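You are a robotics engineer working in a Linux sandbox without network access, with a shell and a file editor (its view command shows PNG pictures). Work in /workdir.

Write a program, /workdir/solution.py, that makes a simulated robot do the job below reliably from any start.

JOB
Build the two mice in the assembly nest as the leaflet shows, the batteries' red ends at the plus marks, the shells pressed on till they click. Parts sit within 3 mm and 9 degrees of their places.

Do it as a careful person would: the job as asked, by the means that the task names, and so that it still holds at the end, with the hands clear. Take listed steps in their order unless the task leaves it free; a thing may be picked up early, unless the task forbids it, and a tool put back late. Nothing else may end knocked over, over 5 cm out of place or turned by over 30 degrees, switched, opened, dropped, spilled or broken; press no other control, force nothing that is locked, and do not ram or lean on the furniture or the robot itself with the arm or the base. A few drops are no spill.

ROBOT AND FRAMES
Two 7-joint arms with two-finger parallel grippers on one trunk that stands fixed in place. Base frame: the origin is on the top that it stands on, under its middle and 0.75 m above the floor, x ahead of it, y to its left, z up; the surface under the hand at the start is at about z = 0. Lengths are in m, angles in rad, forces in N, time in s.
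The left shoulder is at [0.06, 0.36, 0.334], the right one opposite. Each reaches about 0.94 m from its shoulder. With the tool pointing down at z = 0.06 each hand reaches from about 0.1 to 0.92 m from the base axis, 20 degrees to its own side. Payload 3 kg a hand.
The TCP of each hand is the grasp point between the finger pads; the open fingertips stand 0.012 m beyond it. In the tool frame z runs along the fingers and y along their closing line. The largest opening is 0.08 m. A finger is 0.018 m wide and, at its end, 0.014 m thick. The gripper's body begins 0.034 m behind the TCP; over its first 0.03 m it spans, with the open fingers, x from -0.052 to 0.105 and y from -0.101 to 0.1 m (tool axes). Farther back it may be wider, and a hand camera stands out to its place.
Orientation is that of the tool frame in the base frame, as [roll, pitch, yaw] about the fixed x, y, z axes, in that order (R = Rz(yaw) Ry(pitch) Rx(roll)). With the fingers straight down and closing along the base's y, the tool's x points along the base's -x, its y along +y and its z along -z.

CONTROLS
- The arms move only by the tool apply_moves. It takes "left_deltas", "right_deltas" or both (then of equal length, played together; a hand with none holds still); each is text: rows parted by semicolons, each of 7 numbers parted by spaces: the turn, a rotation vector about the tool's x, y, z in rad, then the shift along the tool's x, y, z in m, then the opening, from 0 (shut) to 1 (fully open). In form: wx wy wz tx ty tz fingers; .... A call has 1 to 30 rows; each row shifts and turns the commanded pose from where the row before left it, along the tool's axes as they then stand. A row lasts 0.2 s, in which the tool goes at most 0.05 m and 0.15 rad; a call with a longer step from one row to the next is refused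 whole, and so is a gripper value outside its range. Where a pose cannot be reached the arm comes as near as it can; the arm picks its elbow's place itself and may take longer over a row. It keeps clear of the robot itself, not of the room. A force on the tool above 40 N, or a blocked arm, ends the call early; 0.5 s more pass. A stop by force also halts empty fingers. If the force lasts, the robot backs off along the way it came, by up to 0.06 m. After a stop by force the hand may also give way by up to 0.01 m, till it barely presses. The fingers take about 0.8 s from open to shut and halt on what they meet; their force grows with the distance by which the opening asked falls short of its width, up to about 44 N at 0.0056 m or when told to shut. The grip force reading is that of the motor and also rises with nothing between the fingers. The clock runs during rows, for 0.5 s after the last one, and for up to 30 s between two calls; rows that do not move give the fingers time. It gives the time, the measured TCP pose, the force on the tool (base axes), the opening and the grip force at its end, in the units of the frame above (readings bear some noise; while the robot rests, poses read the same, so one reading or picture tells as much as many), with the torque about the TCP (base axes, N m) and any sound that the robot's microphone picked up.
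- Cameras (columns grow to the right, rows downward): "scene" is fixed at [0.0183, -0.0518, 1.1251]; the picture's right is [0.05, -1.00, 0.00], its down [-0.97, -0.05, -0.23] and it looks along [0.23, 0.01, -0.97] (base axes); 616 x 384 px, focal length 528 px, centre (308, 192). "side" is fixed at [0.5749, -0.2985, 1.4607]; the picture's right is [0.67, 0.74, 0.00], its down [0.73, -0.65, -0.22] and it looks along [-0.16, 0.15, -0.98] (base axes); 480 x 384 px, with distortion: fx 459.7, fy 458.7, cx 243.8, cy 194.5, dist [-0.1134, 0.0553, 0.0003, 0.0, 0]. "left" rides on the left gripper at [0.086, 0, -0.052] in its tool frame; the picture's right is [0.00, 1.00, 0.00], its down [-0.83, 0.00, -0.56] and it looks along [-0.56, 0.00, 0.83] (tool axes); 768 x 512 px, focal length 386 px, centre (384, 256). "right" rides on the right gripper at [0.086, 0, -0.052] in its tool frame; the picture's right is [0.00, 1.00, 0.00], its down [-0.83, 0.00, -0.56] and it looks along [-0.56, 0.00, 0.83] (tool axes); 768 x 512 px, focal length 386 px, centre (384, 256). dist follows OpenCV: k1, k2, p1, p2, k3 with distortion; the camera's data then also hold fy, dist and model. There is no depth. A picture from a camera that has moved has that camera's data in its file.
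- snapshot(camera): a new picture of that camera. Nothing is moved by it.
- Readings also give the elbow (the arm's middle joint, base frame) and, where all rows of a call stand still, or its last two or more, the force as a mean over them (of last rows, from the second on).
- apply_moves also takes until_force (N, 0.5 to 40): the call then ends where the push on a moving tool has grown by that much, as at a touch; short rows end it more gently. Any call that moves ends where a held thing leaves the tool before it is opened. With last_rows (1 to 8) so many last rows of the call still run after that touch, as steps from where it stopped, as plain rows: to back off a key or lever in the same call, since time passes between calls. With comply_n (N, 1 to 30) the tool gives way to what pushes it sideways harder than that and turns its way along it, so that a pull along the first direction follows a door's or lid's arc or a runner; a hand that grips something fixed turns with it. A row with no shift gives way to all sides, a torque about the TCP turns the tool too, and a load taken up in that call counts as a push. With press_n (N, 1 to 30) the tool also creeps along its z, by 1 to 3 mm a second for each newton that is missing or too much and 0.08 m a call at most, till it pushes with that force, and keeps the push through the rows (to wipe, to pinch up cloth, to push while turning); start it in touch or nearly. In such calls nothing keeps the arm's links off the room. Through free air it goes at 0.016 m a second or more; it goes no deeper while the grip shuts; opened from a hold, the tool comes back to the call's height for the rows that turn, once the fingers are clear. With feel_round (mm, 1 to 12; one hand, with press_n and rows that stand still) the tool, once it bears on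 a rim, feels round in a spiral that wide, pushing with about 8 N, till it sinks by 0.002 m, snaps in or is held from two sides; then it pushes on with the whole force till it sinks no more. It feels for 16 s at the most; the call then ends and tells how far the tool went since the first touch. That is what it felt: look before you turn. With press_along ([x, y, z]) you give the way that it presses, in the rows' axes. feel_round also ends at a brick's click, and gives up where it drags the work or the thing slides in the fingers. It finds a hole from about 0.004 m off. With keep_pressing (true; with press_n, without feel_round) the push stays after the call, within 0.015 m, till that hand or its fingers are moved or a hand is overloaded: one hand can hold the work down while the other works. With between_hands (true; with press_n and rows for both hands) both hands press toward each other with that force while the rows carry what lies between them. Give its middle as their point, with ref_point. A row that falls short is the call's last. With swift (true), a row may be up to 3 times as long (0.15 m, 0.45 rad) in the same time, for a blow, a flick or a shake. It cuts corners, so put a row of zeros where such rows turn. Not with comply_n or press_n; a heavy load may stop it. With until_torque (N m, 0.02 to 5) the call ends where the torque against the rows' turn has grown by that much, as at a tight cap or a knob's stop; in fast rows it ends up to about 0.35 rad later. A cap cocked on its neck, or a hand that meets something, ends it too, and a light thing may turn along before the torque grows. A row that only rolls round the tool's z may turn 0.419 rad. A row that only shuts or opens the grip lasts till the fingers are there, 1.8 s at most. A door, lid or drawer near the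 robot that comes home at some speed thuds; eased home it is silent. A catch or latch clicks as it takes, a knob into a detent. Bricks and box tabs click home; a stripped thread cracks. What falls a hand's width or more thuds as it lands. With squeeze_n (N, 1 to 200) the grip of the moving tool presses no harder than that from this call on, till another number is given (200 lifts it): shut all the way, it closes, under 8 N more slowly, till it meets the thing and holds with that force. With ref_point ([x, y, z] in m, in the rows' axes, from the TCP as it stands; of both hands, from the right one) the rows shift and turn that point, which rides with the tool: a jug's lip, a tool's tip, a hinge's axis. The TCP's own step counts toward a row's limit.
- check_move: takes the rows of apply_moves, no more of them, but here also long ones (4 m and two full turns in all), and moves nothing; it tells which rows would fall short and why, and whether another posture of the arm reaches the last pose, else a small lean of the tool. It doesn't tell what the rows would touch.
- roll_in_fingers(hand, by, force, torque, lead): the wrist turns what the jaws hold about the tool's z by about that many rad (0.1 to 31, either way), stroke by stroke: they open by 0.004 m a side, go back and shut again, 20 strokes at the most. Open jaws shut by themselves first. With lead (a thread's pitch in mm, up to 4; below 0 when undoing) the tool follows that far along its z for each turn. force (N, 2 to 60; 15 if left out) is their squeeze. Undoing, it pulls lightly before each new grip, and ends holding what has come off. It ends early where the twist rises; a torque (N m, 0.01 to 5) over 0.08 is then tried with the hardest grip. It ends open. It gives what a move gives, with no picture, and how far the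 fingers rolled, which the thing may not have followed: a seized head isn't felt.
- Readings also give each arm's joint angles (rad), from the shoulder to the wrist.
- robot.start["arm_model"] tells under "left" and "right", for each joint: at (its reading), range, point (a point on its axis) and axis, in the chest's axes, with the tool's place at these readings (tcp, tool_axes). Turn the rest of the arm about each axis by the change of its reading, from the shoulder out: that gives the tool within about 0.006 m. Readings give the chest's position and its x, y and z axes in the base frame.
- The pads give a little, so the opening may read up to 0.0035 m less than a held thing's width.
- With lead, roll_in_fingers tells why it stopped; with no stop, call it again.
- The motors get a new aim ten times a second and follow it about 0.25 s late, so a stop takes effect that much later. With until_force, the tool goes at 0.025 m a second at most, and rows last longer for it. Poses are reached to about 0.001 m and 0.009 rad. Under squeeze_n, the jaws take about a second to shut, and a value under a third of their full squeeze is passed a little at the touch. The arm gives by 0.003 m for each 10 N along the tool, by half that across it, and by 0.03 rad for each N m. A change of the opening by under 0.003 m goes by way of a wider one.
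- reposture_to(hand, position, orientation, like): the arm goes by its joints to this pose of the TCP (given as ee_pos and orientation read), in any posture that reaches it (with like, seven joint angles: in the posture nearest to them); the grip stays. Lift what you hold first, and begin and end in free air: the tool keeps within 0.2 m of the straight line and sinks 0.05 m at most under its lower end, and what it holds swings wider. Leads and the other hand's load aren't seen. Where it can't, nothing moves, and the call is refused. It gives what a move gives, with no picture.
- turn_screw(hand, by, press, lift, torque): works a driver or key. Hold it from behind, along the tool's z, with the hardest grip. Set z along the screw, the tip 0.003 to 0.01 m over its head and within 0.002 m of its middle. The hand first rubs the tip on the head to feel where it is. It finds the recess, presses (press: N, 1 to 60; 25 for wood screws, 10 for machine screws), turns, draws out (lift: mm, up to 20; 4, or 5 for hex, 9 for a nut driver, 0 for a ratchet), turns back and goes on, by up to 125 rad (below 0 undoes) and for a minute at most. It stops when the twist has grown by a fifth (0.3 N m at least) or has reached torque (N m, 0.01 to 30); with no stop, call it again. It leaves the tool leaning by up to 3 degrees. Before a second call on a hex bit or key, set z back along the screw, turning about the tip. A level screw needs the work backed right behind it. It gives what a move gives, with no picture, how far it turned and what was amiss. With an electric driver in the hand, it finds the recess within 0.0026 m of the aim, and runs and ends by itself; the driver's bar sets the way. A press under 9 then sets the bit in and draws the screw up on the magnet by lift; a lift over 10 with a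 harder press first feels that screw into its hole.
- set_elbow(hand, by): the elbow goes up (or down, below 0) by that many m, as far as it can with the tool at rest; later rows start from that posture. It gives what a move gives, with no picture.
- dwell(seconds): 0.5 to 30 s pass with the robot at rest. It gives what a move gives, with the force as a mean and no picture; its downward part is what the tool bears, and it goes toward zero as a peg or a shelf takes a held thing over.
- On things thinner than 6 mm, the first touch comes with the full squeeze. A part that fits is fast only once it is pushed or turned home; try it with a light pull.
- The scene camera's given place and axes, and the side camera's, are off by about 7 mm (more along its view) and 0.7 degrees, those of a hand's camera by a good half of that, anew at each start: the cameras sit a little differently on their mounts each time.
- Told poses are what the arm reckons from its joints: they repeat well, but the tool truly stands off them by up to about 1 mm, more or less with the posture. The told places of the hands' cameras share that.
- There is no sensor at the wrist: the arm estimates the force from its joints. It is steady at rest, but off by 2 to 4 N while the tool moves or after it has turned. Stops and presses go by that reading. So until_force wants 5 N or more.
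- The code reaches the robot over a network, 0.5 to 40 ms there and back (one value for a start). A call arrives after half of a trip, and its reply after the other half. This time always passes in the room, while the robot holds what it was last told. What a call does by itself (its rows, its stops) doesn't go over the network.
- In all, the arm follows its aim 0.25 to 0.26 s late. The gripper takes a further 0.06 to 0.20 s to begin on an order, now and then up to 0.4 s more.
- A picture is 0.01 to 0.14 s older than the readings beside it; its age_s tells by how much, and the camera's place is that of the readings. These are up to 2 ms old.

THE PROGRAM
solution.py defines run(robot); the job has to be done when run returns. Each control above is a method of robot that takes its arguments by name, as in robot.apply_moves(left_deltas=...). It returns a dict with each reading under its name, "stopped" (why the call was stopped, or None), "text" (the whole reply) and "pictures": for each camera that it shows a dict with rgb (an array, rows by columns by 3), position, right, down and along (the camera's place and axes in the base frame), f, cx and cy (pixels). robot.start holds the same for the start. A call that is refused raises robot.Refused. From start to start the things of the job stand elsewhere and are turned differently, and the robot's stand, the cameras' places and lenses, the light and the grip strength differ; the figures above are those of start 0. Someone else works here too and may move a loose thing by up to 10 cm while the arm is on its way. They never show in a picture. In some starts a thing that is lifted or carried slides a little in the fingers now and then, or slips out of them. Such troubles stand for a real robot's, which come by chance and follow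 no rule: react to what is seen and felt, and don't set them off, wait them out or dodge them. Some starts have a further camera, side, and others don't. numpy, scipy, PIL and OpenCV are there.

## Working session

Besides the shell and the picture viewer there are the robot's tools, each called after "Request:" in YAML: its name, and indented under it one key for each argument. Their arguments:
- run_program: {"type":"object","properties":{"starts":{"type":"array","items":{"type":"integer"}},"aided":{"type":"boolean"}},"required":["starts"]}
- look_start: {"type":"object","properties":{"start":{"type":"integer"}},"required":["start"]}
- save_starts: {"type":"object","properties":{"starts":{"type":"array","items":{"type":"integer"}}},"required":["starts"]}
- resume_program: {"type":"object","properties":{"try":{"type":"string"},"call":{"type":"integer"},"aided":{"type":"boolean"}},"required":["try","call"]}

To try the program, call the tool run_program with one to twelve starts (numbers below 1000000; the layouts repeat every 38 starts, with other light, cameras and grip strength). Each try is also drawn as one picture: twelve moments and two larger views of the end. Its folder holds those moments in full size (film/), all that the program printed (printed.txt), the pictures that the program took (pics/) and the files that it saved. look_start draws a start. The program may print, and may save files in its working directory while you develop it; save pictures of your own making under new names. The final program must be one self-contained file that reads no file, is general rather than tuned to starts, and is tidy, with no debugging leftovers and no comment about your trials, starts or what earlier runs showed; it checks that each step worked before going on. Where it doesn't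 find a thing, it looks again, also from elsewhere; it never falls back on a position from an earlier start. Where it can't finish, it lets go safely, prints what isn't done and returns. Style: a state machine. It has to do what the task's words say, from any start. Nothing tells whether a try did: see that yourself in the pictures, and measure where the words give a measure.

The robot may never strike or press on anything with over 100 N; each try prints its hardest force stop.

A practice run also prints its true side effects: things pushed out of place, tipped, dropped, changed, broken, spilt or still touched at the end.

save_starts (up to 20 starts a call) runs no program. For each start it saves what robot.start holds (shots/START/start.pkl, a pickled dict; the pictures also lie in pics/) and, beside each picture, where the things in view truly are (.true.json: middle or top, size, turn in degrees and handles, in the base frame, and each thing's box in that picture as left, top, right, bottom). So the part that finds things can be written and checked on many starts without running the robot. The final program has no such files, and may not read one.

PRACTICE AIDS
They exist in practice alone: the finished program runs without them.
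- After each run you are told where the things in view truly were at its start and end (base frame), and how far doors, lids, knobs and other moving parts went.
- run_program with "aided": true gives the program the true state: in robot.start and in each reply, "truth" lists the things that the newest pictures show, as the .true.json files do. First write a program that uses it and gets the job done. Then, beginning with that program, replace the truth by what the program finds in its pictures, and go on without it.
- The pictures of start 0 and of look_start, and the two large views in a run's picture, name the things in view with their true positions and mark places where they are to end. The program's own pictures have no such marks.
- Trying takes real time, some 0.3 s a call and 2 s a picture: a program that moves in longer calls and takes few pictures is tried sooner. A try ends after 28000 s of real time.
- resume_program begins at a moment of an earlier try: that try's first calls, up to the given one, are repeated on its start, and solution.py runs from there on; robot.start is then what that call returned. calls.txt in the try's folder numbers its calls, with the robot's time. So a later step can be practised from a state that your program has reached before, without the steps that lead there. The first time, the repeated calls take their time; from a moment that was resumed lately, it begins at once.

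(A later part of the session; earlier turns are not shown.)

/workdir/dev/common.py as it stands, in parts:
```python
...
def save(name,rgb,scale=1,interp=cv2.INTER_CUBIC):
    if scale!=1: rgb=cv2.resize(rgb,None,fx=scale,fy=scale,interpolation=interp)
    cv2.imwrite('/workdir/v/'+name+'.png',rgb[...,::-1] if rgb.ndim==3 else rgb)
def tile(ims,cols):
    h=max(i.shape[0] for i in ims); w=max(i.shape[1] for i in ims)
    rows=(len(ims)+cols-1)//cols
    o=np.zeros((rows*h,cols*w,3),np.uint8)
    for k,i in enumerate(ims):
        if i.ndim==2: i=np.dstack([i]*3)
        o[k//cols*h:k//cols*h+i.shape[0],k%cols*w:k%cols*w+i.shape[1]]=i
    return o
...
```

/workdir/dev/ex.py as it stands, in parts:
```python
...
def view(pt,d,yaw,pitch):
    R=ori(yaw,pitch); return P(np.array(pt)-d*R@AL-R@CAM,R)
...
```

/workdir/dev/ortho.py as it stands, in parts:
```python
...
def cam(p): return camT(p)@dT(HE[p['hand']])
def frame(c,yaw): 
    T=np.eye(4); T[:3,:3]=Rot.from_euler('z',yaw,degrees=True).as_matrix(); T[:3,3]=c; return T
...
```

View /workdir/v/a.png

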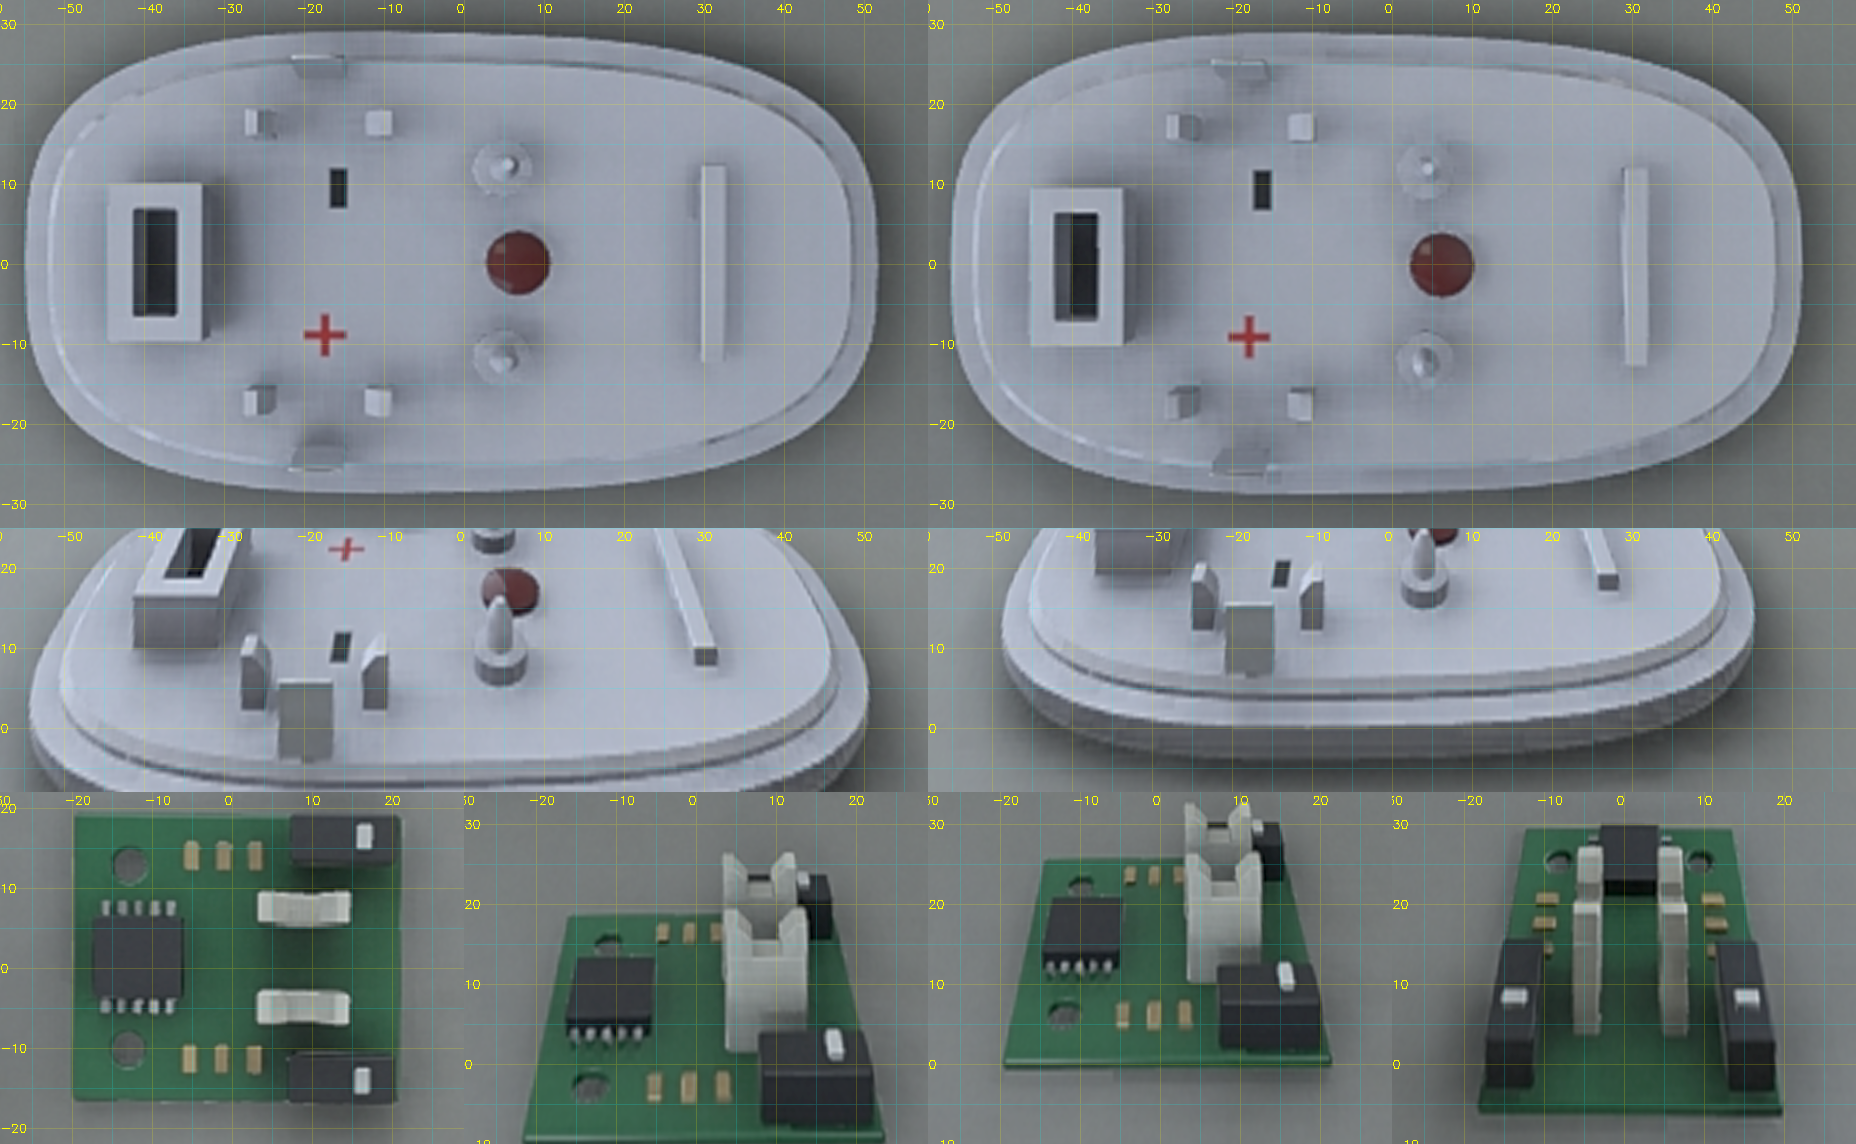

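View /workdir/v/b.png

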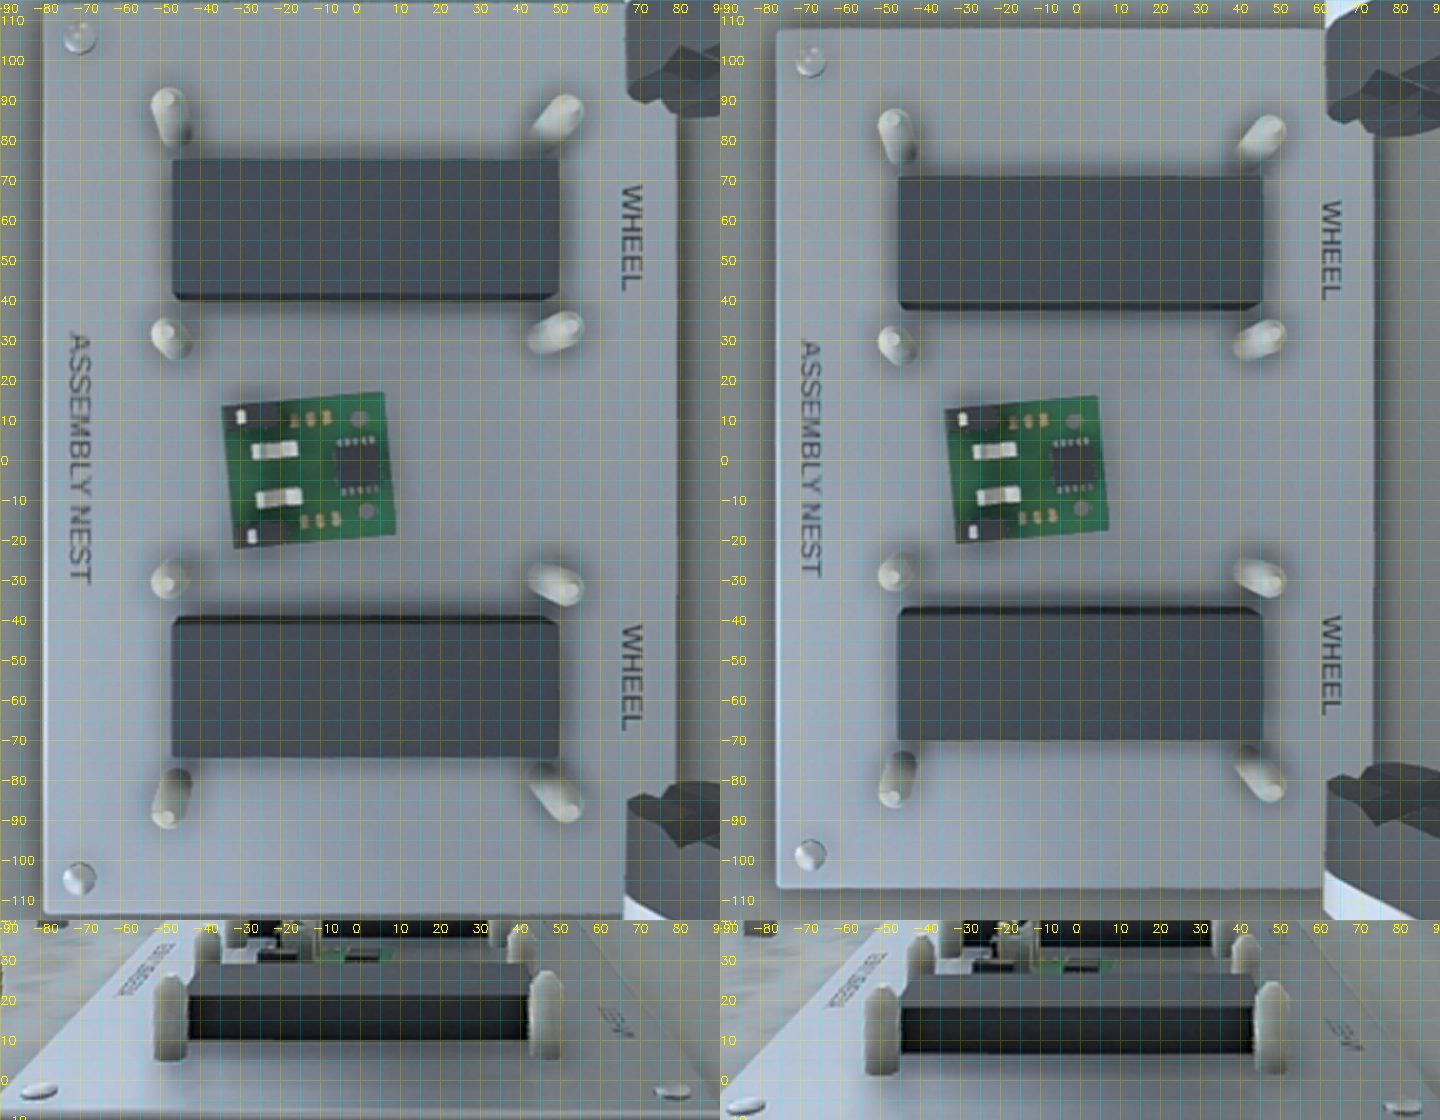

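```bash
mkdir -p /workdir/dev/src; cd /workdir/dev; cat > src/a_geometry.py <<'E'
import itertools
from dataclasses import dataclass, field

import cv2
import numpy as np
from scipy import ndimage
from scipy.spatial.transform import Rotation

MM = 1e-3
DEG = np.pi / 180


# ---------------------------------------------------------------- poses (4 x 4 matrices)

def shift(x=0.0, y=0.0, z=0.0):
    pose = np.eye(4)
    pose[:3, 3] = x, y, z
    return pose


def turn(axis, degrees):
    pose = np.eye(4)
    pose[:3, :3] = Rotation.from_euler(axis, degrees, degrees=True).as_matrix()
    return pose


def pose_of(step):
    """The pose for a shift and a rotation vector (six numbers)."""
    pose = shift(*step[:3])
    pose[:3, :3] = Rotation.from_rotvec(step[3:]).as_matrix()
    return pose


def step_of(pose):
    return np.r_[pose[:3, 3], Rotation.from_matrix(pose[:3, :3]).as_rotvec()]


def inverse(pose):
    return np.linalg.inv(pose)


def apply(pose, points):
    return points @ np.swapaxes(pose[..., :3, :3], -1, -2) + (pose[:3, 3] if pose.ndim == 2 else pose[..., None, :3, 3])


def gap(a, b):
    """Distance and angle between two poses."""
    step = step_of(inverse(a) @ b)
    return np.linalg.norm(step[:3]), np.linalg.norm(step[3:])


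def heading(pose):
    return np.arctan2(pose[1, 0], pose[0, 0]) / DEG


def lean(pose):
    return np.arccos(np.clip(pose[2, 2], -1, 1))


def unit(vectors):
    return vectors / (np.linalg.norm(vectors, axis=-1, keepdims=True) + 1e-12)


# ---------------------------------------------------------------- meshes (drawn in mm)

PAINTS = {  # colours in proportion to the table's
    "table": (1.0, 1.0, 1.0), "white": (1.55, 1.52, 1.72), "blue": (0.42, 0.72, 1.5),
    "green": (0.27, 0.72, 0.42), "red": (1.5, 0.42, 0.36), "lens": (0.75, 0.25, 0.22),
    "black": (0.42, 0.42, 0.47), "hole": (0.22, 0.22, 0.24), "cream": (1.7, 1.68, 1.58),
    "gold": (1.4, 1.1, 0.7), "steel": (1.0, 1.0, 1.02), "plate": (1.25, 1.3, 1.42),
    "slate": (0.58, 0.62, 0.72), "tyre": (1.15, 1.17, 1.27), "cell": (0.3, 0.52, 1.3),
    "rubber": (0.45, 0.45, 0.48), "finger": (1.9, 2.05, 2.2), "paper": (1.9, 1.9, 1.85),
}
PAINT_NAMES = list(PAINTS)
PAINT_COLOURS = np.array(list(PAINTS.values()))


def loft(rings, paint, closed=True):
    """A skin over rings of equal length, which run anticlockwise about the way the skin grows.

    Closed rings get two caps. A list of paints names one for each band; the caps take the outer two.
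    """
    rings = np.array(rings, float)
    count, size = rings.shape[:2]
    paints = [paint] * (count - 1) if isinstance(paint, str) else paint
    faces, colours = [], []
    for band in range(count - 1):
        for i in range(size if closed else size - 1):
            a, b = band * size + i, band * size + (i + 1) % size
            faces += [(a, b, b + size), (a, b + size, a + size)]
            colours += [paints[band]] * 2
    if closed:
        last = (count - 1) * size
        for i in range(1, size - 1):
            faces += [(0, i + 1, i), (last, last + i, last + i + 1)]
            colours += [paints[0], paints[-1]]
    return [(rings.reshape(-1, 3), np.array(faces), colours)]


def level(outline, z):
    return np.c_[outline, np.full(len(outline), z)]


def oblong(x, y, length, width):
    return np.array([(-1, -1), (1, -1), (1, 1), (-1, 1)]) * (length / 2, width / 2) + (x, y)


def circle(x, y, radius, sides=16):
    angles = np.arange(sides) * 2 * np.pi / sides
    return np.c_[x + radius * np.cos(angles), y + radius * np.sin(angles)]


def prism(outline, bottom, top, paint):
    return loft([level(outline, bottom), level(outline, top)], paint)


def box(x, y, length, width, bottom, top, paint):
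    return prism(oblong(x, y, length, width), bottom, top, paint)


def lathe(x, y, profile, paint, sides=16):
    """A body of revolution about an upright axis, from (radius, height) pairs."""
    return loft([level(circle(x, y, radius, sides), z) for radius, z in profile], paint)


def moved(solids, pose):
    return [(apply(pose, points), faces, paints) for points, faces, paints in solids]


class Mesh:
    """Painted triangles (in m) and the edges between them."""

    def __init__(self, solids):
        starts = np.cumsum([0] + [len(points) for points, _, _ in solids])
        self.points = np.vstack([points for points, _, _ in solids]) * MM
        self.faces = np.vstack([faces + start for (_, faces, _), start in zip(solids, starts)])
        self.paint = np.array([PAINT_NAMES.index(name) for _, _, paints in solids for name in paints])
        a, b, c = self.points[self.faces.T]
        self.normals = unit(np.cross(b - a, c - a) * 1e6)
        sides = np.sort(self.faces[:, [0, 1, 1, 2, 2, 0]].reshape(-1, 2), axis=1)
        self.edges, first, which = np.unique(sides, axis=0, return_index=True, return_inverse=True)
        second = first.copy()
        second[which.ravel()] = np.arange(len(sides))
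        self.flanks = one, other = np.array([first, second]) // 3
        bend = (self.normals[one] * self.normals[other]).sum(1)
        self.crease = (one == other) | (self.paint[one] != self.paint[other]) | (bend < 0.8)
        self.low, self.high = self.points.min(0), self.points.max(0)
        self.centre = (self.low + self.high) / 2
        self.radius = np.linalg.norm(self.high - self.low) / 2
E
cat > src/c_vision.py <<'E'
# ---------------------------------------------------------------- pictures and model fitting

class View:
    """A white-balanced picture, the pose of its camera, and the fingers that stand in it."""

    def __init__(self, rgb, lens, pose, fingers):
        self.rgb, self.pose, self.fingers = rgb, pose, fingers
        self.focal, self.middle = lens[0], np.array(lens[1:]) - 0.5

    def pixels(self, local):
        return self.middle + self.focal * local[..., :2] / np.maximum(local[..., 2:], 1e-3)

    def project(self, points):
        return self.pixels(apply(inverse(self.pose), points))

    def inside(self, pixels, border=3):
        limit = np.array(self.rgb.shape[1::-1]) - 1 - border
        return ((pixels > border) & (pixels < limit)).all(-1)

    def rays(self, pixels):
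        return np.c_[(pixels - self.middle) / self.focal, np.ones(len(pixels))]

    def on_level(self, pixels, z):
        """Where the rays through these pixels meet the level z."""
        rays = self.rays(pixels) @ self.pose[:3, :3].T
        return self.pose[:3, 3] + rays * (z - self.pose[2, 3]) / np.minimum(rays[:, 2:], -1e-3)

    def cast(self, pixels, scene):
        """Depth, shaded colour, paint and scene index of what each pixel should show (index -1: the table)."""
        count = len(pixels)
        depth, owner = np.full(count, np.inf), np.full(count, -1)
        colour, paint = np.ones((count, 3)), np.zeros(count, int)
        u, v = pixels.astype(np.float32).T
        rays = self.rays(pixels)
        for index, (mesh, pose) in enumerate(scene):
            relative = inverse(self.pose) @ pose
            local = apply(relative, mesh.points)
            normals = mesh.normals @ relative[:3, :3].T
            offset = (normals * local[mesh.faces[:, 0]]).sum(1)
            corners = self.pixels(local)[mesh.faces]
            low, high = corners.min(1).astype(np.float32), corners.max(1).astype(np.float32)
            faces = np.flatnonzero((offset < 0) & (local[mesh.faces, 2].min(1) > 0.01)
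                                   & (high > pixels.min(0)).all(1) & (low < pixels.max(0)).all(1))
            if not len(faces):
                continue
            low, high = low[faces], high[faces]
            near = np.flatnonzero(((pixels > low.min(0)) & (pixels < high.max(0))).all(1))
            nu, nv = u[near, None], v[near, None]
            ray, face = np.nonzero((nu >= low[:, 0]) & (nu <= high[:, 0]) & (nv >= low[:, 1]) & (nv <= high[:, 1]))
            ray, face = near[ray], faces[face]
            spokes = corners[face] - pixels[ray, None]
            ahead = np.roll(spokes, -1, axis=1)
            hit = (spokes[..., 0] * ahead[..., 1] <= spokes[..., 1] * ahead[..., 0]).all(1)
            ray, face = ray[hit], face[hit]
            z = offset[face] / np.minimum((normals[face] * rays[ray]).sum(1), -1e-9)
            order = np.argsort(-z)
            order = order[z[order] < depth[ray[order]]]
            ray, face = ray[order], face[order]
            depth[ray], owner[ray], paint[ray] = z[order], index, mesh.paint[face]
            upward = mesh.normals[face] @ pose[2, :3]
            colour[ray] = PAINT_COLOURS[mesh.paint[face]] * (0.66 + 0.34 * upward)[:, None]
        return depth, colour, paint, owner


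def sample(image, pixels):
    """Bilinear samples at an array of pixels of any shape."""
    flat = pixels.reshape(-1, 2).astype(np.float32)
    grid = np.pad(flat, ((0, -len(flat) % 512), (0, 0))).reshape(-1, 512, 2)
    values = cv2.remap(image, grid, None, cv2.INTER_LINEAR, borderMode=cv2.BORDER_REPLICATE)
    return values.reshape(-1, *image.shape[2:])[:len(flat)].reshape(pixels.shape[:-1] + image.shape[2:])


def contrast(a, b):
    return (b - a) / ((a + b).mean(-1, keepdims=True) / 2 + 0.15)


class EdgeSearch:
    """Points on a mesh's visible edges, and how well the picture shows each edge at offsets across it."""

    def __init__(self, view, mesh, pose, others, reach, most=500):
        self.view = view
        relative = inverse(view.pose) @ pose
        local = apply(relative, mesh.points)
        facing = ((mesh.normals @ relative[:3, :3].T) * local[mesh.faces[:, 0]]).sum(1) < 0
        one, other = facing[mesh.flanks]
        edges = mesh.edges[((one != other) | (mesh.crease & one)) & (local[mesh.edges, 2].min(1) > 0.01)]
        span = np.diff(view.pixels(local)[edges], axis=1)[:, 0]
        length = np.linalg.norm(span, axis=1)
        ends = np.cumsum(length)
        spacing = max(1.5, length.sum() / (2 * most))
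        along = np.arange(spacing / 2, length.sum(), spacing)
        which = np.searchsorted(ends, along)
        share = 1 - (ends[which] - along) / length[which]
        blend = np.c_[1 - share, share]
        spots = (local[edges[which]] * blend[..., None]).sum(1)
        across = unit(span[which][:, ::-1] * (1, -1))
        pixels = view.pixels(spots)
        keep = view.inside(pixels)
        step = np.zeros((len(pixels), 3))
        if keep.any():
            probes = pixels[keep] + np.array([0, -0.9, 0.9])[:, None, None] * across[keep]
            depth, colour, _, owner = view.cast(probes.reshape(-1, 2), [(mesh, pose)] + others)
            colour, owner = colour.reshape(3, -1, 3), owner.reshape(3, -1)
            step[keep] = contrast(colour[1], colour[2])
            keep[keep] = (depth[:keep.sum()] > spots[keep, 2] - 0.4 * MM) & (owner[1:] == 0).any(0)
        keep &= np.linalg.norm(step, axis=1) > 0.25
        self.corners, self.blend = edges[which][keep], blend[keep]
        self.points = (mesh.points[self.corners] * self.blend[..., None]).sum(1)
        self.pixels, self.across = pixels[keep], across[keep]
        self.size = np.linalg.norm(step[keep], axis=1)
        self.spacing = spacing
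        if len(self.points):
            self._scan(unit(step[keep]), reach)

    def _scan(self, direction, reach):
        offsets = np.arange(-reach - 1.5, reach + 1.6, 0.5)
        lines = self.pixels[:, None] + offsets[:, None] * self.across[:, None]
        sideways = 0.7 * self.across[:, None, ::-1] * (1, -1)
        profile = (sample(self.view.rgb, lines + sideways) + sample(self.view.rgb, lines - sideways)) / 2
        seen = (profile[:, 4:] + profile[:, 3:-1] - profile[:, 1:-3] - profile[:, :-4]) / 2
        score = (seen * direction[:, None]).sum(-1)
        agree = np.clip(score / (np.linalg.norm(seen, axis=-1) + 1e-6), 0, 1)[:, 1:-1]
        before, here, after = score[:, :-2], score[:, 1:-1], score[:, 2:]
        peak = (here > before) & (here >= after)
        self.offsets = offsets[3:-3] + np.where(peak, 0.25 * (before - after) / (before + after - 2 * here - 1e-9), 0)
        strength = here / (profile[:, 3:-3].mean(-1) + 0.15) / (0.45 * self.size[:, None])
        self.strength = peak * np.clip(strength, 0, 1) ** 2 * agree ** 4

    def match(self, local, width):
        """For the points at these places in the camera's frame: pixels to the best edge, and its weight."""
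        moved_by = ((self.view.pixels(local) - self.pixels) * self.across).sum(1)
        errors = self.offsets - moved_by[:, None]
        weights = self.strength / (1 + (errors / width) ** 2) ** 2
        best = np.arange(len(errors)), weights.argmax(1)
        return errors[best], weights[best]

    def slopes(self, local):
        """How many pixels across its edge each point moves per metre along the camera's axes."""
        flat = self.across * self.view.focal / local[:, 2:]
        return np.c_[flat, -(flat * local[:, :2]).sum(1) / local[:, 2]]


@dataclass
class Fit:
    pose: np.ndarray
    score: float        # share of the expected edges that the pictures show
    length: float       # pixels of edge that were expected


def fit(mesh, pose, views, others, slack, reaches=(8, 4, 2), axes=None, home=None):
    """Move a mesh until its edges lie on those in the views.

    slack holds the expected errors of home (the given pose by default): three shifts and three turns
    about the mesh's middle, along axes (those of the base frame by default).
    """
    axes = np.eye(3) if axes is None else axes
    home = pose if home is None else home
    stiffness = 1 / np.asarray(slack, float) ** 2
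    searches = []
    for reach in reaches:
        searches = [EdgeSearch(view, mesh, pose, others + view.fingers, reach) for view in views]
        searches = [search for search in searches if len(search.points) > 5]
        for width in np.geomspace(reach * 0.8, max(reach * 0.25, 0.7), 6):
            centre = apply(pose, mesh.centre)
            drift = np.r_[(centre - apply(home, mesh.centre)) @ axes, step_of(pose @ inverse(home))[3:] @ axes]
            normal, pull = np.diag(stiffness), -stiffness * drift
            for search in searches:
                points = apply(pose, search.points)
                local = apply(inverse(search.view.pose), points)
                errors, weights = search.match(local, width)
                slopes = search.slopes(local) @ search.view.pose[:3, :3].T
                rows = np.c_[slopes @ axes, np.cross(points - centre, slopes) @ axes]
                weights = weights * np.minimum(search.size, 0.8) * search.spacing / 4 / width
                normal += rows.T @ (rows * weights[:, None])
                pull += rows.T @ (weights * errors)
            step = np.linalg.solve(normal, pull).reshape(2, 3) @ axes.T
            pose = shift(*centre) @ pose_of(step.ravel()) @ shift(*-centre) @ pose
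    shown = expected = 0.0
    for search in searches:
        weights = search.match(apply(inverse(search.view.pose) @ pose, search.points), 2.0)[1]
        worth = np.minimum(search.size, 0.8) * search.spacing
        shown, expected = shown + weights @ worth, expected + worth.sum()
    return Fit(pose, shown / max(expected, 1e-9), expected)
E
cat > mods.py <<'E'
"""load the src modules into one namespace"""
import glob,os,types
def load_src(upto='z',skip=''):
    m=types.ModuleType('sol'); import sys; sys.modules['sol']=m
    for f in sorted(glob.glob('/workdir/dev/src/*.py')):
        k=os.path.basename(f)[0]
        if k<=upto and k not in skip: exec(compile(open(f).read(),f,'exec'),m.__dict__)
    return m
E
cat > shapefit.py <<'E'
"""offline: fit shape parameters + per view poses"""
from ortho import *
import mods
S=mods.load_src('c',skip='b'); globals().update({k:v for k,v in S.__dict__.items() if not k.startswith('__')})
def mkview(p,C=None,wb=None):
    rgb=p['rgb'].astype('f4'); t=np.median(rgb[200:].reshape(-1,3),0)
    if wb is not None: t=wb*t.mean()
    return View(rgb/t.astype('f4'),(385.6,384,256),cam(p) if C is None else C,[])
def shapefit(build,par,items,fixed=(),reaches=(6,4,3,2,2,2),slack=(1e-3,1e-3,1e-3,.006,.006,.006),psig=2.,verbose=True):
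    """items: list of dict(view,pose,others,[kw]); each has its own pose with prior round a shared group pose"""
    names=[k for k in par if k not in fixed]; par=dict(par); p0=dict(par); n=len(names)
    groups=sorted({it.get('group',0) for it in items}); G={g:[it for it in items if it.get('group',0)==g][0]['pose'].copy() for g in groups}
    for it in items: it['d']=np.zeros(6)
    N=n+6*len(items)+6*len(groups); sl=1/np.array(slack)**2
    for reach in reaches:
        cache={}
        def get(kw):
            key=str(kw)
            if key not in cache:
                m=Mesh(build(par,**kw)); D=np.array([(np.vstack([s[0] for s in build({**par,k:par[k]+1e-3},**kw)])*MM-m.points)/1e-3 for k in names]).reshape(n,-1,3); cache[key]=m,D
            return cache[key]
        ES=[]
        for it in items:
            m,D=get(it.get('kw',{})); it['mesh']=m; ES.append(EdgeSearch(it['view'],m,it['pose'],it.get('others',[]),reach,most=1200))
        dp=np.zeros(n)
        for width in np.geomspace(reach*.8,max(reach*.25,.6),5):
            H=np.zeros((N,N)); b=np.zeros(N); H[:n,:n]+=np.eye(n)/psig**2; b[:n]-=(np.array([par[k]-p0[k] for k in names])+dp)/psig**2
            for i,(it,e) in enumerate(zip(items,ES)):
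                m,D=get(it.get('kw',{})); Dp=(D[:,e.corners]*e.blend[None,...,None]).sum(2)
                X=e.points+np.tensordot(dp,Dp,1); rel=inverse(e.view.pose)@it['pose']; loc=apply(rel,X)
                err,w=e.match(loc,width); sp=e.slopes(loc)@rel[:3,:3]
                J=np.zeros((len(X),N)); J[:,:n]=(Dp*sp).sum(-1).T; o=n+6*i; J[:,o:o+6]=np.c_[sp,np.cross(X,sp)]
                it['stat']=(np.sqrt((w*err**2).sum()/w.sum()),w.mean()); it['e']=e; it['w']=w
                w=w*np.minimum(e.size,.8)*e.spacing/2/width; H+=J.T@(J*w[:,None]); b+=J.T@(w*err)
                g=it.get('group',0); go=n+6*len(items)+6*groups.index(g); d=step_of(inverse(G[g])@it['pose']); it['d']=d
                A=np.zeros((6,N)); A[:,o:o+6]=np.eye(6); A[:,go:go+6]=-np.eye(6); H+=A.T@(A*sl[:,None]); b-=A.T@(sl*d)
            H[n:,n:]+=np.eye(N-n)*1e2
            x=np.linalg.solve(H,b); dp+=x[:n]
            for i,it in enumerate(items): it['pose']=it['pose']@pose_of(x[n+6*i:n+6*i+6])
            for j,g in enumerate(groups): o=n+6*len(items)+6*j; G[g]=G[g]@pose_of(x[o:o+6])
        for k,d in zip(names,dp): par[k]+=d
    sd=np.sqrt(np.diag(np.linalg.inv(H))[:n])*.5
    if verbose:
        print('{'+', '.join(f"'{k}':{par[k]:.3f}" for k in par)+'}'); print('loose:',[f'{k}±{s:.2f}' for k,s in zip(names,sd) if s>.12])
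        for g in G: print('group',g,(G[g][:3,3]*1e3).round(1),Rotation.from_matrix(G[g][:3,:3]).as_euler('xyz',degrees=True).round(2))
        print('rms/inl',' '.join('%.2f/%.2f'%it['stat'] for it in items))
    return par,G
def overlay(it,half=None,size=460,gamma=.7):
    e=it['e']; v=e.view; px=v.project(apply(it['pose'],e.points)); lo,hi=px.min(0),px.max(0); c=(lo+hi)/2; half=half or (hi-lo).max()/2+6; s=size/2/half
    M=np.array([[-s,0,(c[0]+half)*s],[0,-s,(c[1]+half)*s]])
    im=cv2.warpAffine(v.rgb,M,(size,size),flags=cv2.INTER_CUBIC); im=(255*np.clip(im/2.1,0,1)**gamma).astype(np.uint8)
    for q,w in zip(px@M[:,:2].T+M[:,2],it['w']): cv2.circle(im,tuple((q*16).astype(int)),10,(0,255,0) if w>.3 else (255,0,0),-1,cv2.LINE_AA,4)
    return im
def colours(items):
    acc={}
    for it in items:
        v=it['view']; px=v.project(apply(it['pose'],it['mesh'].points)); lo,hi=px.min(0),px.max(0)
        g=np.random.rand(4000,2)*(hi-lo)+lo; g=g[v.inside(g)]; _,col,pa,ow=v.cast(g,[(it['mesh'],it['pose'])]); ob=sample(v.rgb,g)
        for k in np.unique(pa): acc.setdefault(PAINT_NAMES[k],[]).append((ob/col*PAINT_COLOURS[pa])[pa==k])
    print({k:tuple(np.median(np.vstack(a),0).round(2).tolist()) for k,a in acc.items()})
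E
cat > m1.py <<'E'
from shapefit import *
from types import SimpleNamespace as NS
L=log(4); T=lambda t:[p for p in L if p['tag']==t]
def outline(p,inset,n=56):
    t=(np.arange(n)+.5)*2*np.pi/n; c,s=np.cos(t),np.sin(t); e=np.where(c>0,p.ef,p.eb)/10
    r=(np.abs(c)**(2/e)+np.abs(s)**(2/e))**(-e/2); u=r*c
    return np.c_[(p.a-inset)*u,(p.b-inset)*r*s*(1-p.k1/30*u-p.k2/30*u*u)]
def base(p,paint='white'):
    p=NS(**p); z=p.floor
    s=loft([level(outline(p,i),h) for i,h in ((p.i0,0),(0,p.z1),(p.i1,p.z2),(p.i2,p.z2),(p.i2,p.z3),(p.i3,z))],paint)
    s+=loft([level(oblong(p.sx,0,l,w),h) for l,w,h in ((p.sl,p.sw,z),(p.sl,p.sw,p.sz),(p.hl,p.hw,p.sz),(p.hl,p.hw,z+.1))],[paint,paint,'hole'])
    s+=box(p.rx,0,p.rl,p.rw,z,p.rz,paint)+lathe(p.lx,0,[(p.lr,z),(p.lr,p.lz)],'lens')
    s+=box(p.px,p.py,p.pl,p.pw,z,z+.1,'red')+box(p.px,p.py,p.pw,p.pl,z,z+.12,'red')+box(p.mx,p.my,p.ml,p.mw,z,z+.1,'hole')
    for k in (-1,1):
        s+=lathe(p.qx,k*p.qy,[(p.qr,z),(p.qr,p.qz),(p.qr2,p.qz),(p.qr2,p.qz2),(p.qr3,p.qz3)],paint,12)
        s+=box(p.bx,k*p.cy,p.cl,.6,z,p.cz,'steel')
        for j in (-1,1):
            s+=loft([level(oblong(p.bx+j*(p.gx+d),k*p.gy,p.gl-2*d,p.gw),h) for d,h in ((0,z),(0,p.gz),(p.gd,p.gz2))],paint)
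    return s
PB=dict(a=53,b=28.4,ef=7,eb=7,k1=1.2,k2=0,i0=1,z1=2,i1=.1,z2=4,i2=2.8,z3=5.5,i3=3.8,floor=7,sx=-36,sl=11,sw=19,sz=14,hl=5.3,hw=13,rx=31.5,rl=3,rw=24,rz=9.5,lx=7.5,lr=4,lz=7.6,px=-16.5,py=-9,pl=5,pw=1,mx=-15,my=9,ml=2.2,mw=5,qx=5.7,qy=11.5,qr=3.4,qz=9.5,qr2=1.7,qz2=13,qr3=.6,qz3=16.5,bx=-16.7,cy=23,cl=6.5,cz=16,gx=7,gy=16.5,gl=3,gw=3,gz=12,gd=.9,gz2=15)
def pcb(p):
    p=NS(**p); z=p.t
    s=box(0,0,p.l,p.w,0,z,'green')+box(p.cx,0,p.cl,p.cw,z,p.cz,'black')
    for k in (-1,1):
        s+=box(p.sx,k*p.sy,p.sl,p.sw,z,p.sz,'black')+box(p.bx,k*p.sy,p.bl,p.bw,p.sz,p.bz,'cream')
        s+=prism(circle(p.hx,k*p.hy,p.hr),z,z+.02,'table')
        for i in range(3): s+=box(p.gx+i*p.gd,k*p.gy,p.gl,p.gw,z,p.gz,'gold')
        s+=box(p.fx,k*p.fy,p.fl,p.fw,z,p.fz,'cream')
        for j in (-1,1):
            s+=loft([level(oblong(p.fx+j*(p.fl-l)/2,k*p.fy,l,p.fw),h) for l,h in ((p.l1,p.fz),(p.l1,p.fz1),(p.l2,p.fz2))],'cream')
    return s
PP=dict(l=41,w=36,t=1.4,cx=-12,cl=11,cw=12,cz=3.8,sx=13.3,sy=14.7,sl=12.8,sw=5.8,sz=7.5,bx=15.5,bl=1.6,bw=3,bz=8.6,hx=-13.5,hy=11.5,hr=2.3,gx=-5.7,gd=4,gy=12.7,gl=1.8,gw=3.4,gz=1.8,fx=8.5,fy=5.6,fl=10.4,fw=3.4,fz=12.5,l1=3,fz1=14.5,l2=1,fz2=17.3)
def nest(p):
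    p=NS(**p); z=8
    s=loft([level(oblong(p.ox,0,p.l-d,p.w-d),h) for d,h in ((0,0),(0,z-1),(2,z))],'plate')
    for k in (-1,1):
        s+=box(0,k*p.y,p.pl,p.pw,z,p.pz,'black')
        for j in (-1,1):
            for x,y in ((p.fx,p.fy),(p.bx,p.by)): s+=lathe(x,k*p.y+j*y,[(p.r,z),(p.r,p.z1),(p.r2,p.z2)],'cream',12)
    return s
PN=dict(ox=0,l=160,w=228,y=54,pl=92,pw=32,pz=20,fx=44.5,fy=24.5,bx=-45.5,by=25.5,r=4,z1=21,r2=1.8,z2=27)
if __name__=='__main__':
    wb={h:(lambda t:t/t.mean())(np.median([p for p in T('fingers') if p['hand']==h][0]['rgb'][200:].reshape(-1,3),0)) for h in ('left','right')}
    mk=lambda p:mkview(p,wb=wb[p['hand']])
    ims=[]
    it=[dict(view=mk(p),pose=frame([.3706,.159,0],0)) for p in T('wbase')]
    shapefit(base,PB,it,fixed=('i1',)); colours(it); ims+=[overlay(it[i]) for i in (0,4,5,8)]
    it=[dict(view=mk(p),pose=frame([.4938,.3243,0],102)) for p in T('pcb')]
    shapefit(pcb,PP,it); colours(it); ims+=[overlay(it[i]) for i in (1,2,5,7)]
    it=[dict(view=mk(p),pose=frame([.364,-.06,0],0),group=p['hand']) for p in T('nest')]
    shapefit(nest,PN,it); colours(it); ims+=[overlay(it[i]) for i in (0,1,5,8)]
    for i in it: print((i['d'][:3]*1e3).round(2),np.degrees(i['d'][3:]).round(2))
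    save('a',tile(ims,4))
E
time python3 m1.py
```

```text
{'a':53.209, 'b':28.725, 'ef':6.578, 'eb':6.579, 'k1':1.176, 'k2':0.172, 'i0':0.439, 'z1':1.915, 'i1':0.100, 'z2':5.226, 'i2':3.120, 'z3':6.326, 'i3':3.723, 'floor':7.396, 'sx':-35.054, 'sl':10.866, 'sw':18.440, 'sz':14.233, 'hl':5.177, 'hw':12.677, 'rx':31.400, 'rl':2.887, 'rw':23.847, 'rz':9.571, 'lx':8.002, 'lr':3.967, 'lz':8.429, 'px':-15.583, 'py':-8.938, 'pl':5.158, 'pw':0.996, 'mx':-13.995, 'my':9.083, 'ml':2.127, 'mw':4.779, 'qx':6.017, 'qy':11.505, 'qr':3.506, 'qz':9.757, 'qr2':1.583, 'qz2':13.240, 'qr3':0.602, 'qz3':15.315, 'bx':-16.012, 'cy':23.866, 'cl':6.092, 'cz':15.526, 'gx':7.096, 'gy':16.503, 'gl':2.924, 'gw':2.990, 'gz':11.644, 'gd':0.869, 'gz2':13.666}
loose: ['a±0.12', 'i0±0.25', 'z1±0.63', 'z2±0.26', 'z3±0.26', 'floor±0.26', 'sz±0.26', 'rz±0.27', 'lz±0.26', 'qz±0.26', 'qz2±0.30', 'qz3±0.27', 'cz±0.27', 'gz±0.27', 'gz2±0.27']
group 0 [370.3 159.3   1.1] [ 0.01  0.07 -0.13]
rms/inl 0.12/0.71 0.14/0.69 0.12/0.71 0.18/0.58 0.17/0.68 0.15/0.63 0.16/0.72 0.17/0.57 0.17/0.70 0.16/0.62
{'table': (0.93, 0.93, 0.94), 'white': (1.36, 1.37, 1.53), 'red': (1.23, 0.62, 0.7), 'lens': (0.64, 0.33, 0.36), 'hole': (0.53, 0.54, 0.64), 'steel': (1.36, 1.37, 1.54)}
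{'l':40.844, 'w':35.560, 't':1.026, 'cx':-12.032, 'cl':10.691, 'cw':9.957, 'cz':4.064, 'sx':12.889, 'sy':14.428, 'sl':12.559, 'sw':5.565, 'sz':7.409, 'bx':15.238, 'bl':1.622, 'bw':2.893, 'bz':8.583, 'hx':-13.254, 'hy':10.975, 'hr':1.901, 'gx':-5.753, 'gd':3.995, 'gy':12.602, 'gl':1.663, 'gw':3.306, 'gz':2.054, 'fx':7.933, 'fy':5.590, 'fl':10.037, 'fw':3.359, 'fz':12.919, 'l1':3.259, 'fz1':14.864, 'l2':1.531, 'fz2':16.909}
loose: []
group 0 [493.  323.3   0.5] [-3.9000e-01  4.0000e-02  1.0161e+02]
rms/inl 0.22/0.50 0.27/0.45 0.22/0.48 0.24/0.49 0.24/0.48 0.28/0.42 0.28/0.44 0.23/0.50 0.23/0.54
{'table': (0.94, 0.95, 0.95), 'green': (0.32, 0.64, 0.45), 'black': (0.36, 0.38, 0.41), 'cream': (1.43, 1.44, 1.38), 'gold': (1.03, 0.98, 0.71)}
{'ox':-0.031, 'l':159.430, 'w':229.577, 'y':55.143, 'pl':91.842, 'pw':31.700, 'pz':19.281, 'fx':45.802, 'fy':25.019, 'bx':-45.885, 'by':26.416, 'r':4.018, 'z1':24.471, 'r2':1.681, 'z2':27.811}
loose: ['l±0.26', 'w±0.38', 'pl±0.15']
group left [ 3.635e+02 -5.990e+01  2.000e-01] [0.05 0.03 0.03]
group right [ 3.64e+02 -5.93e+01 -3.00e-01] [0.02 0.05 0.  ]
rms/inl 0.26/0.52 0.19/0.64 0.17/0.66 0.17/0.65 0.20/0.63 0.20/0.64 0.21/0.59 0.29/0.53 0.21/0.63 0.21/0.60 0.16/0.70 0.19/0.66 0.17/0.68 0.21/0.61 0.23/0.62
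{'table': (0.96, 0.96, 0.95), 'black': (0.43, 0.46, 0.53), 'cream': (1.53, 1.54, 1.52), 'plate': (1.12, 1.16, 1.23)}
[ 0.04 -0.18  0.05] [ 0.02 -0.08 -0.03]
[-0.04  0.07  0.05] [ 0.06  0.05 -0.  ]
[-0.11 -0.25  0.06] [-0.07  0.01 -0.01]
[-0.1   0.06 -0.14] [ 0.05  0.06 -0.01]
[ 0.05 -0.04 -0.13] [0.   0.   0.02]
[0.11 0.09 0.14] [-0.15 -0.05 -0.05]
[ 0.2  -0.1   0.07] [ 0.09 -0.03  0.08]
[-0.1   0.15  0.11] [ 0.06 -0.03 -0.01]
[-0.05  0.19 -0.19] [-0.08  0.06  0.01]
[-0.1   0.05  0.08] [ 0.01  0.03 -0.03]
[-0.   -0.09 -0.16] [-0.05  0.01 -0.03]
[ 0.13  0.08 -0.19] [ 0.04  0.03 -0.02]
[-0.25  0.01  0.03] [-0.1   0.02 -0.03]
[0.02 0.07 0.13] [0.02 0.02 0.03]
[ 0.21 -0.12  0.11] [ 0.09 -0.12  0.07]
real	0m26.442s
user	0m35.367s
sys	0m3.239s
```

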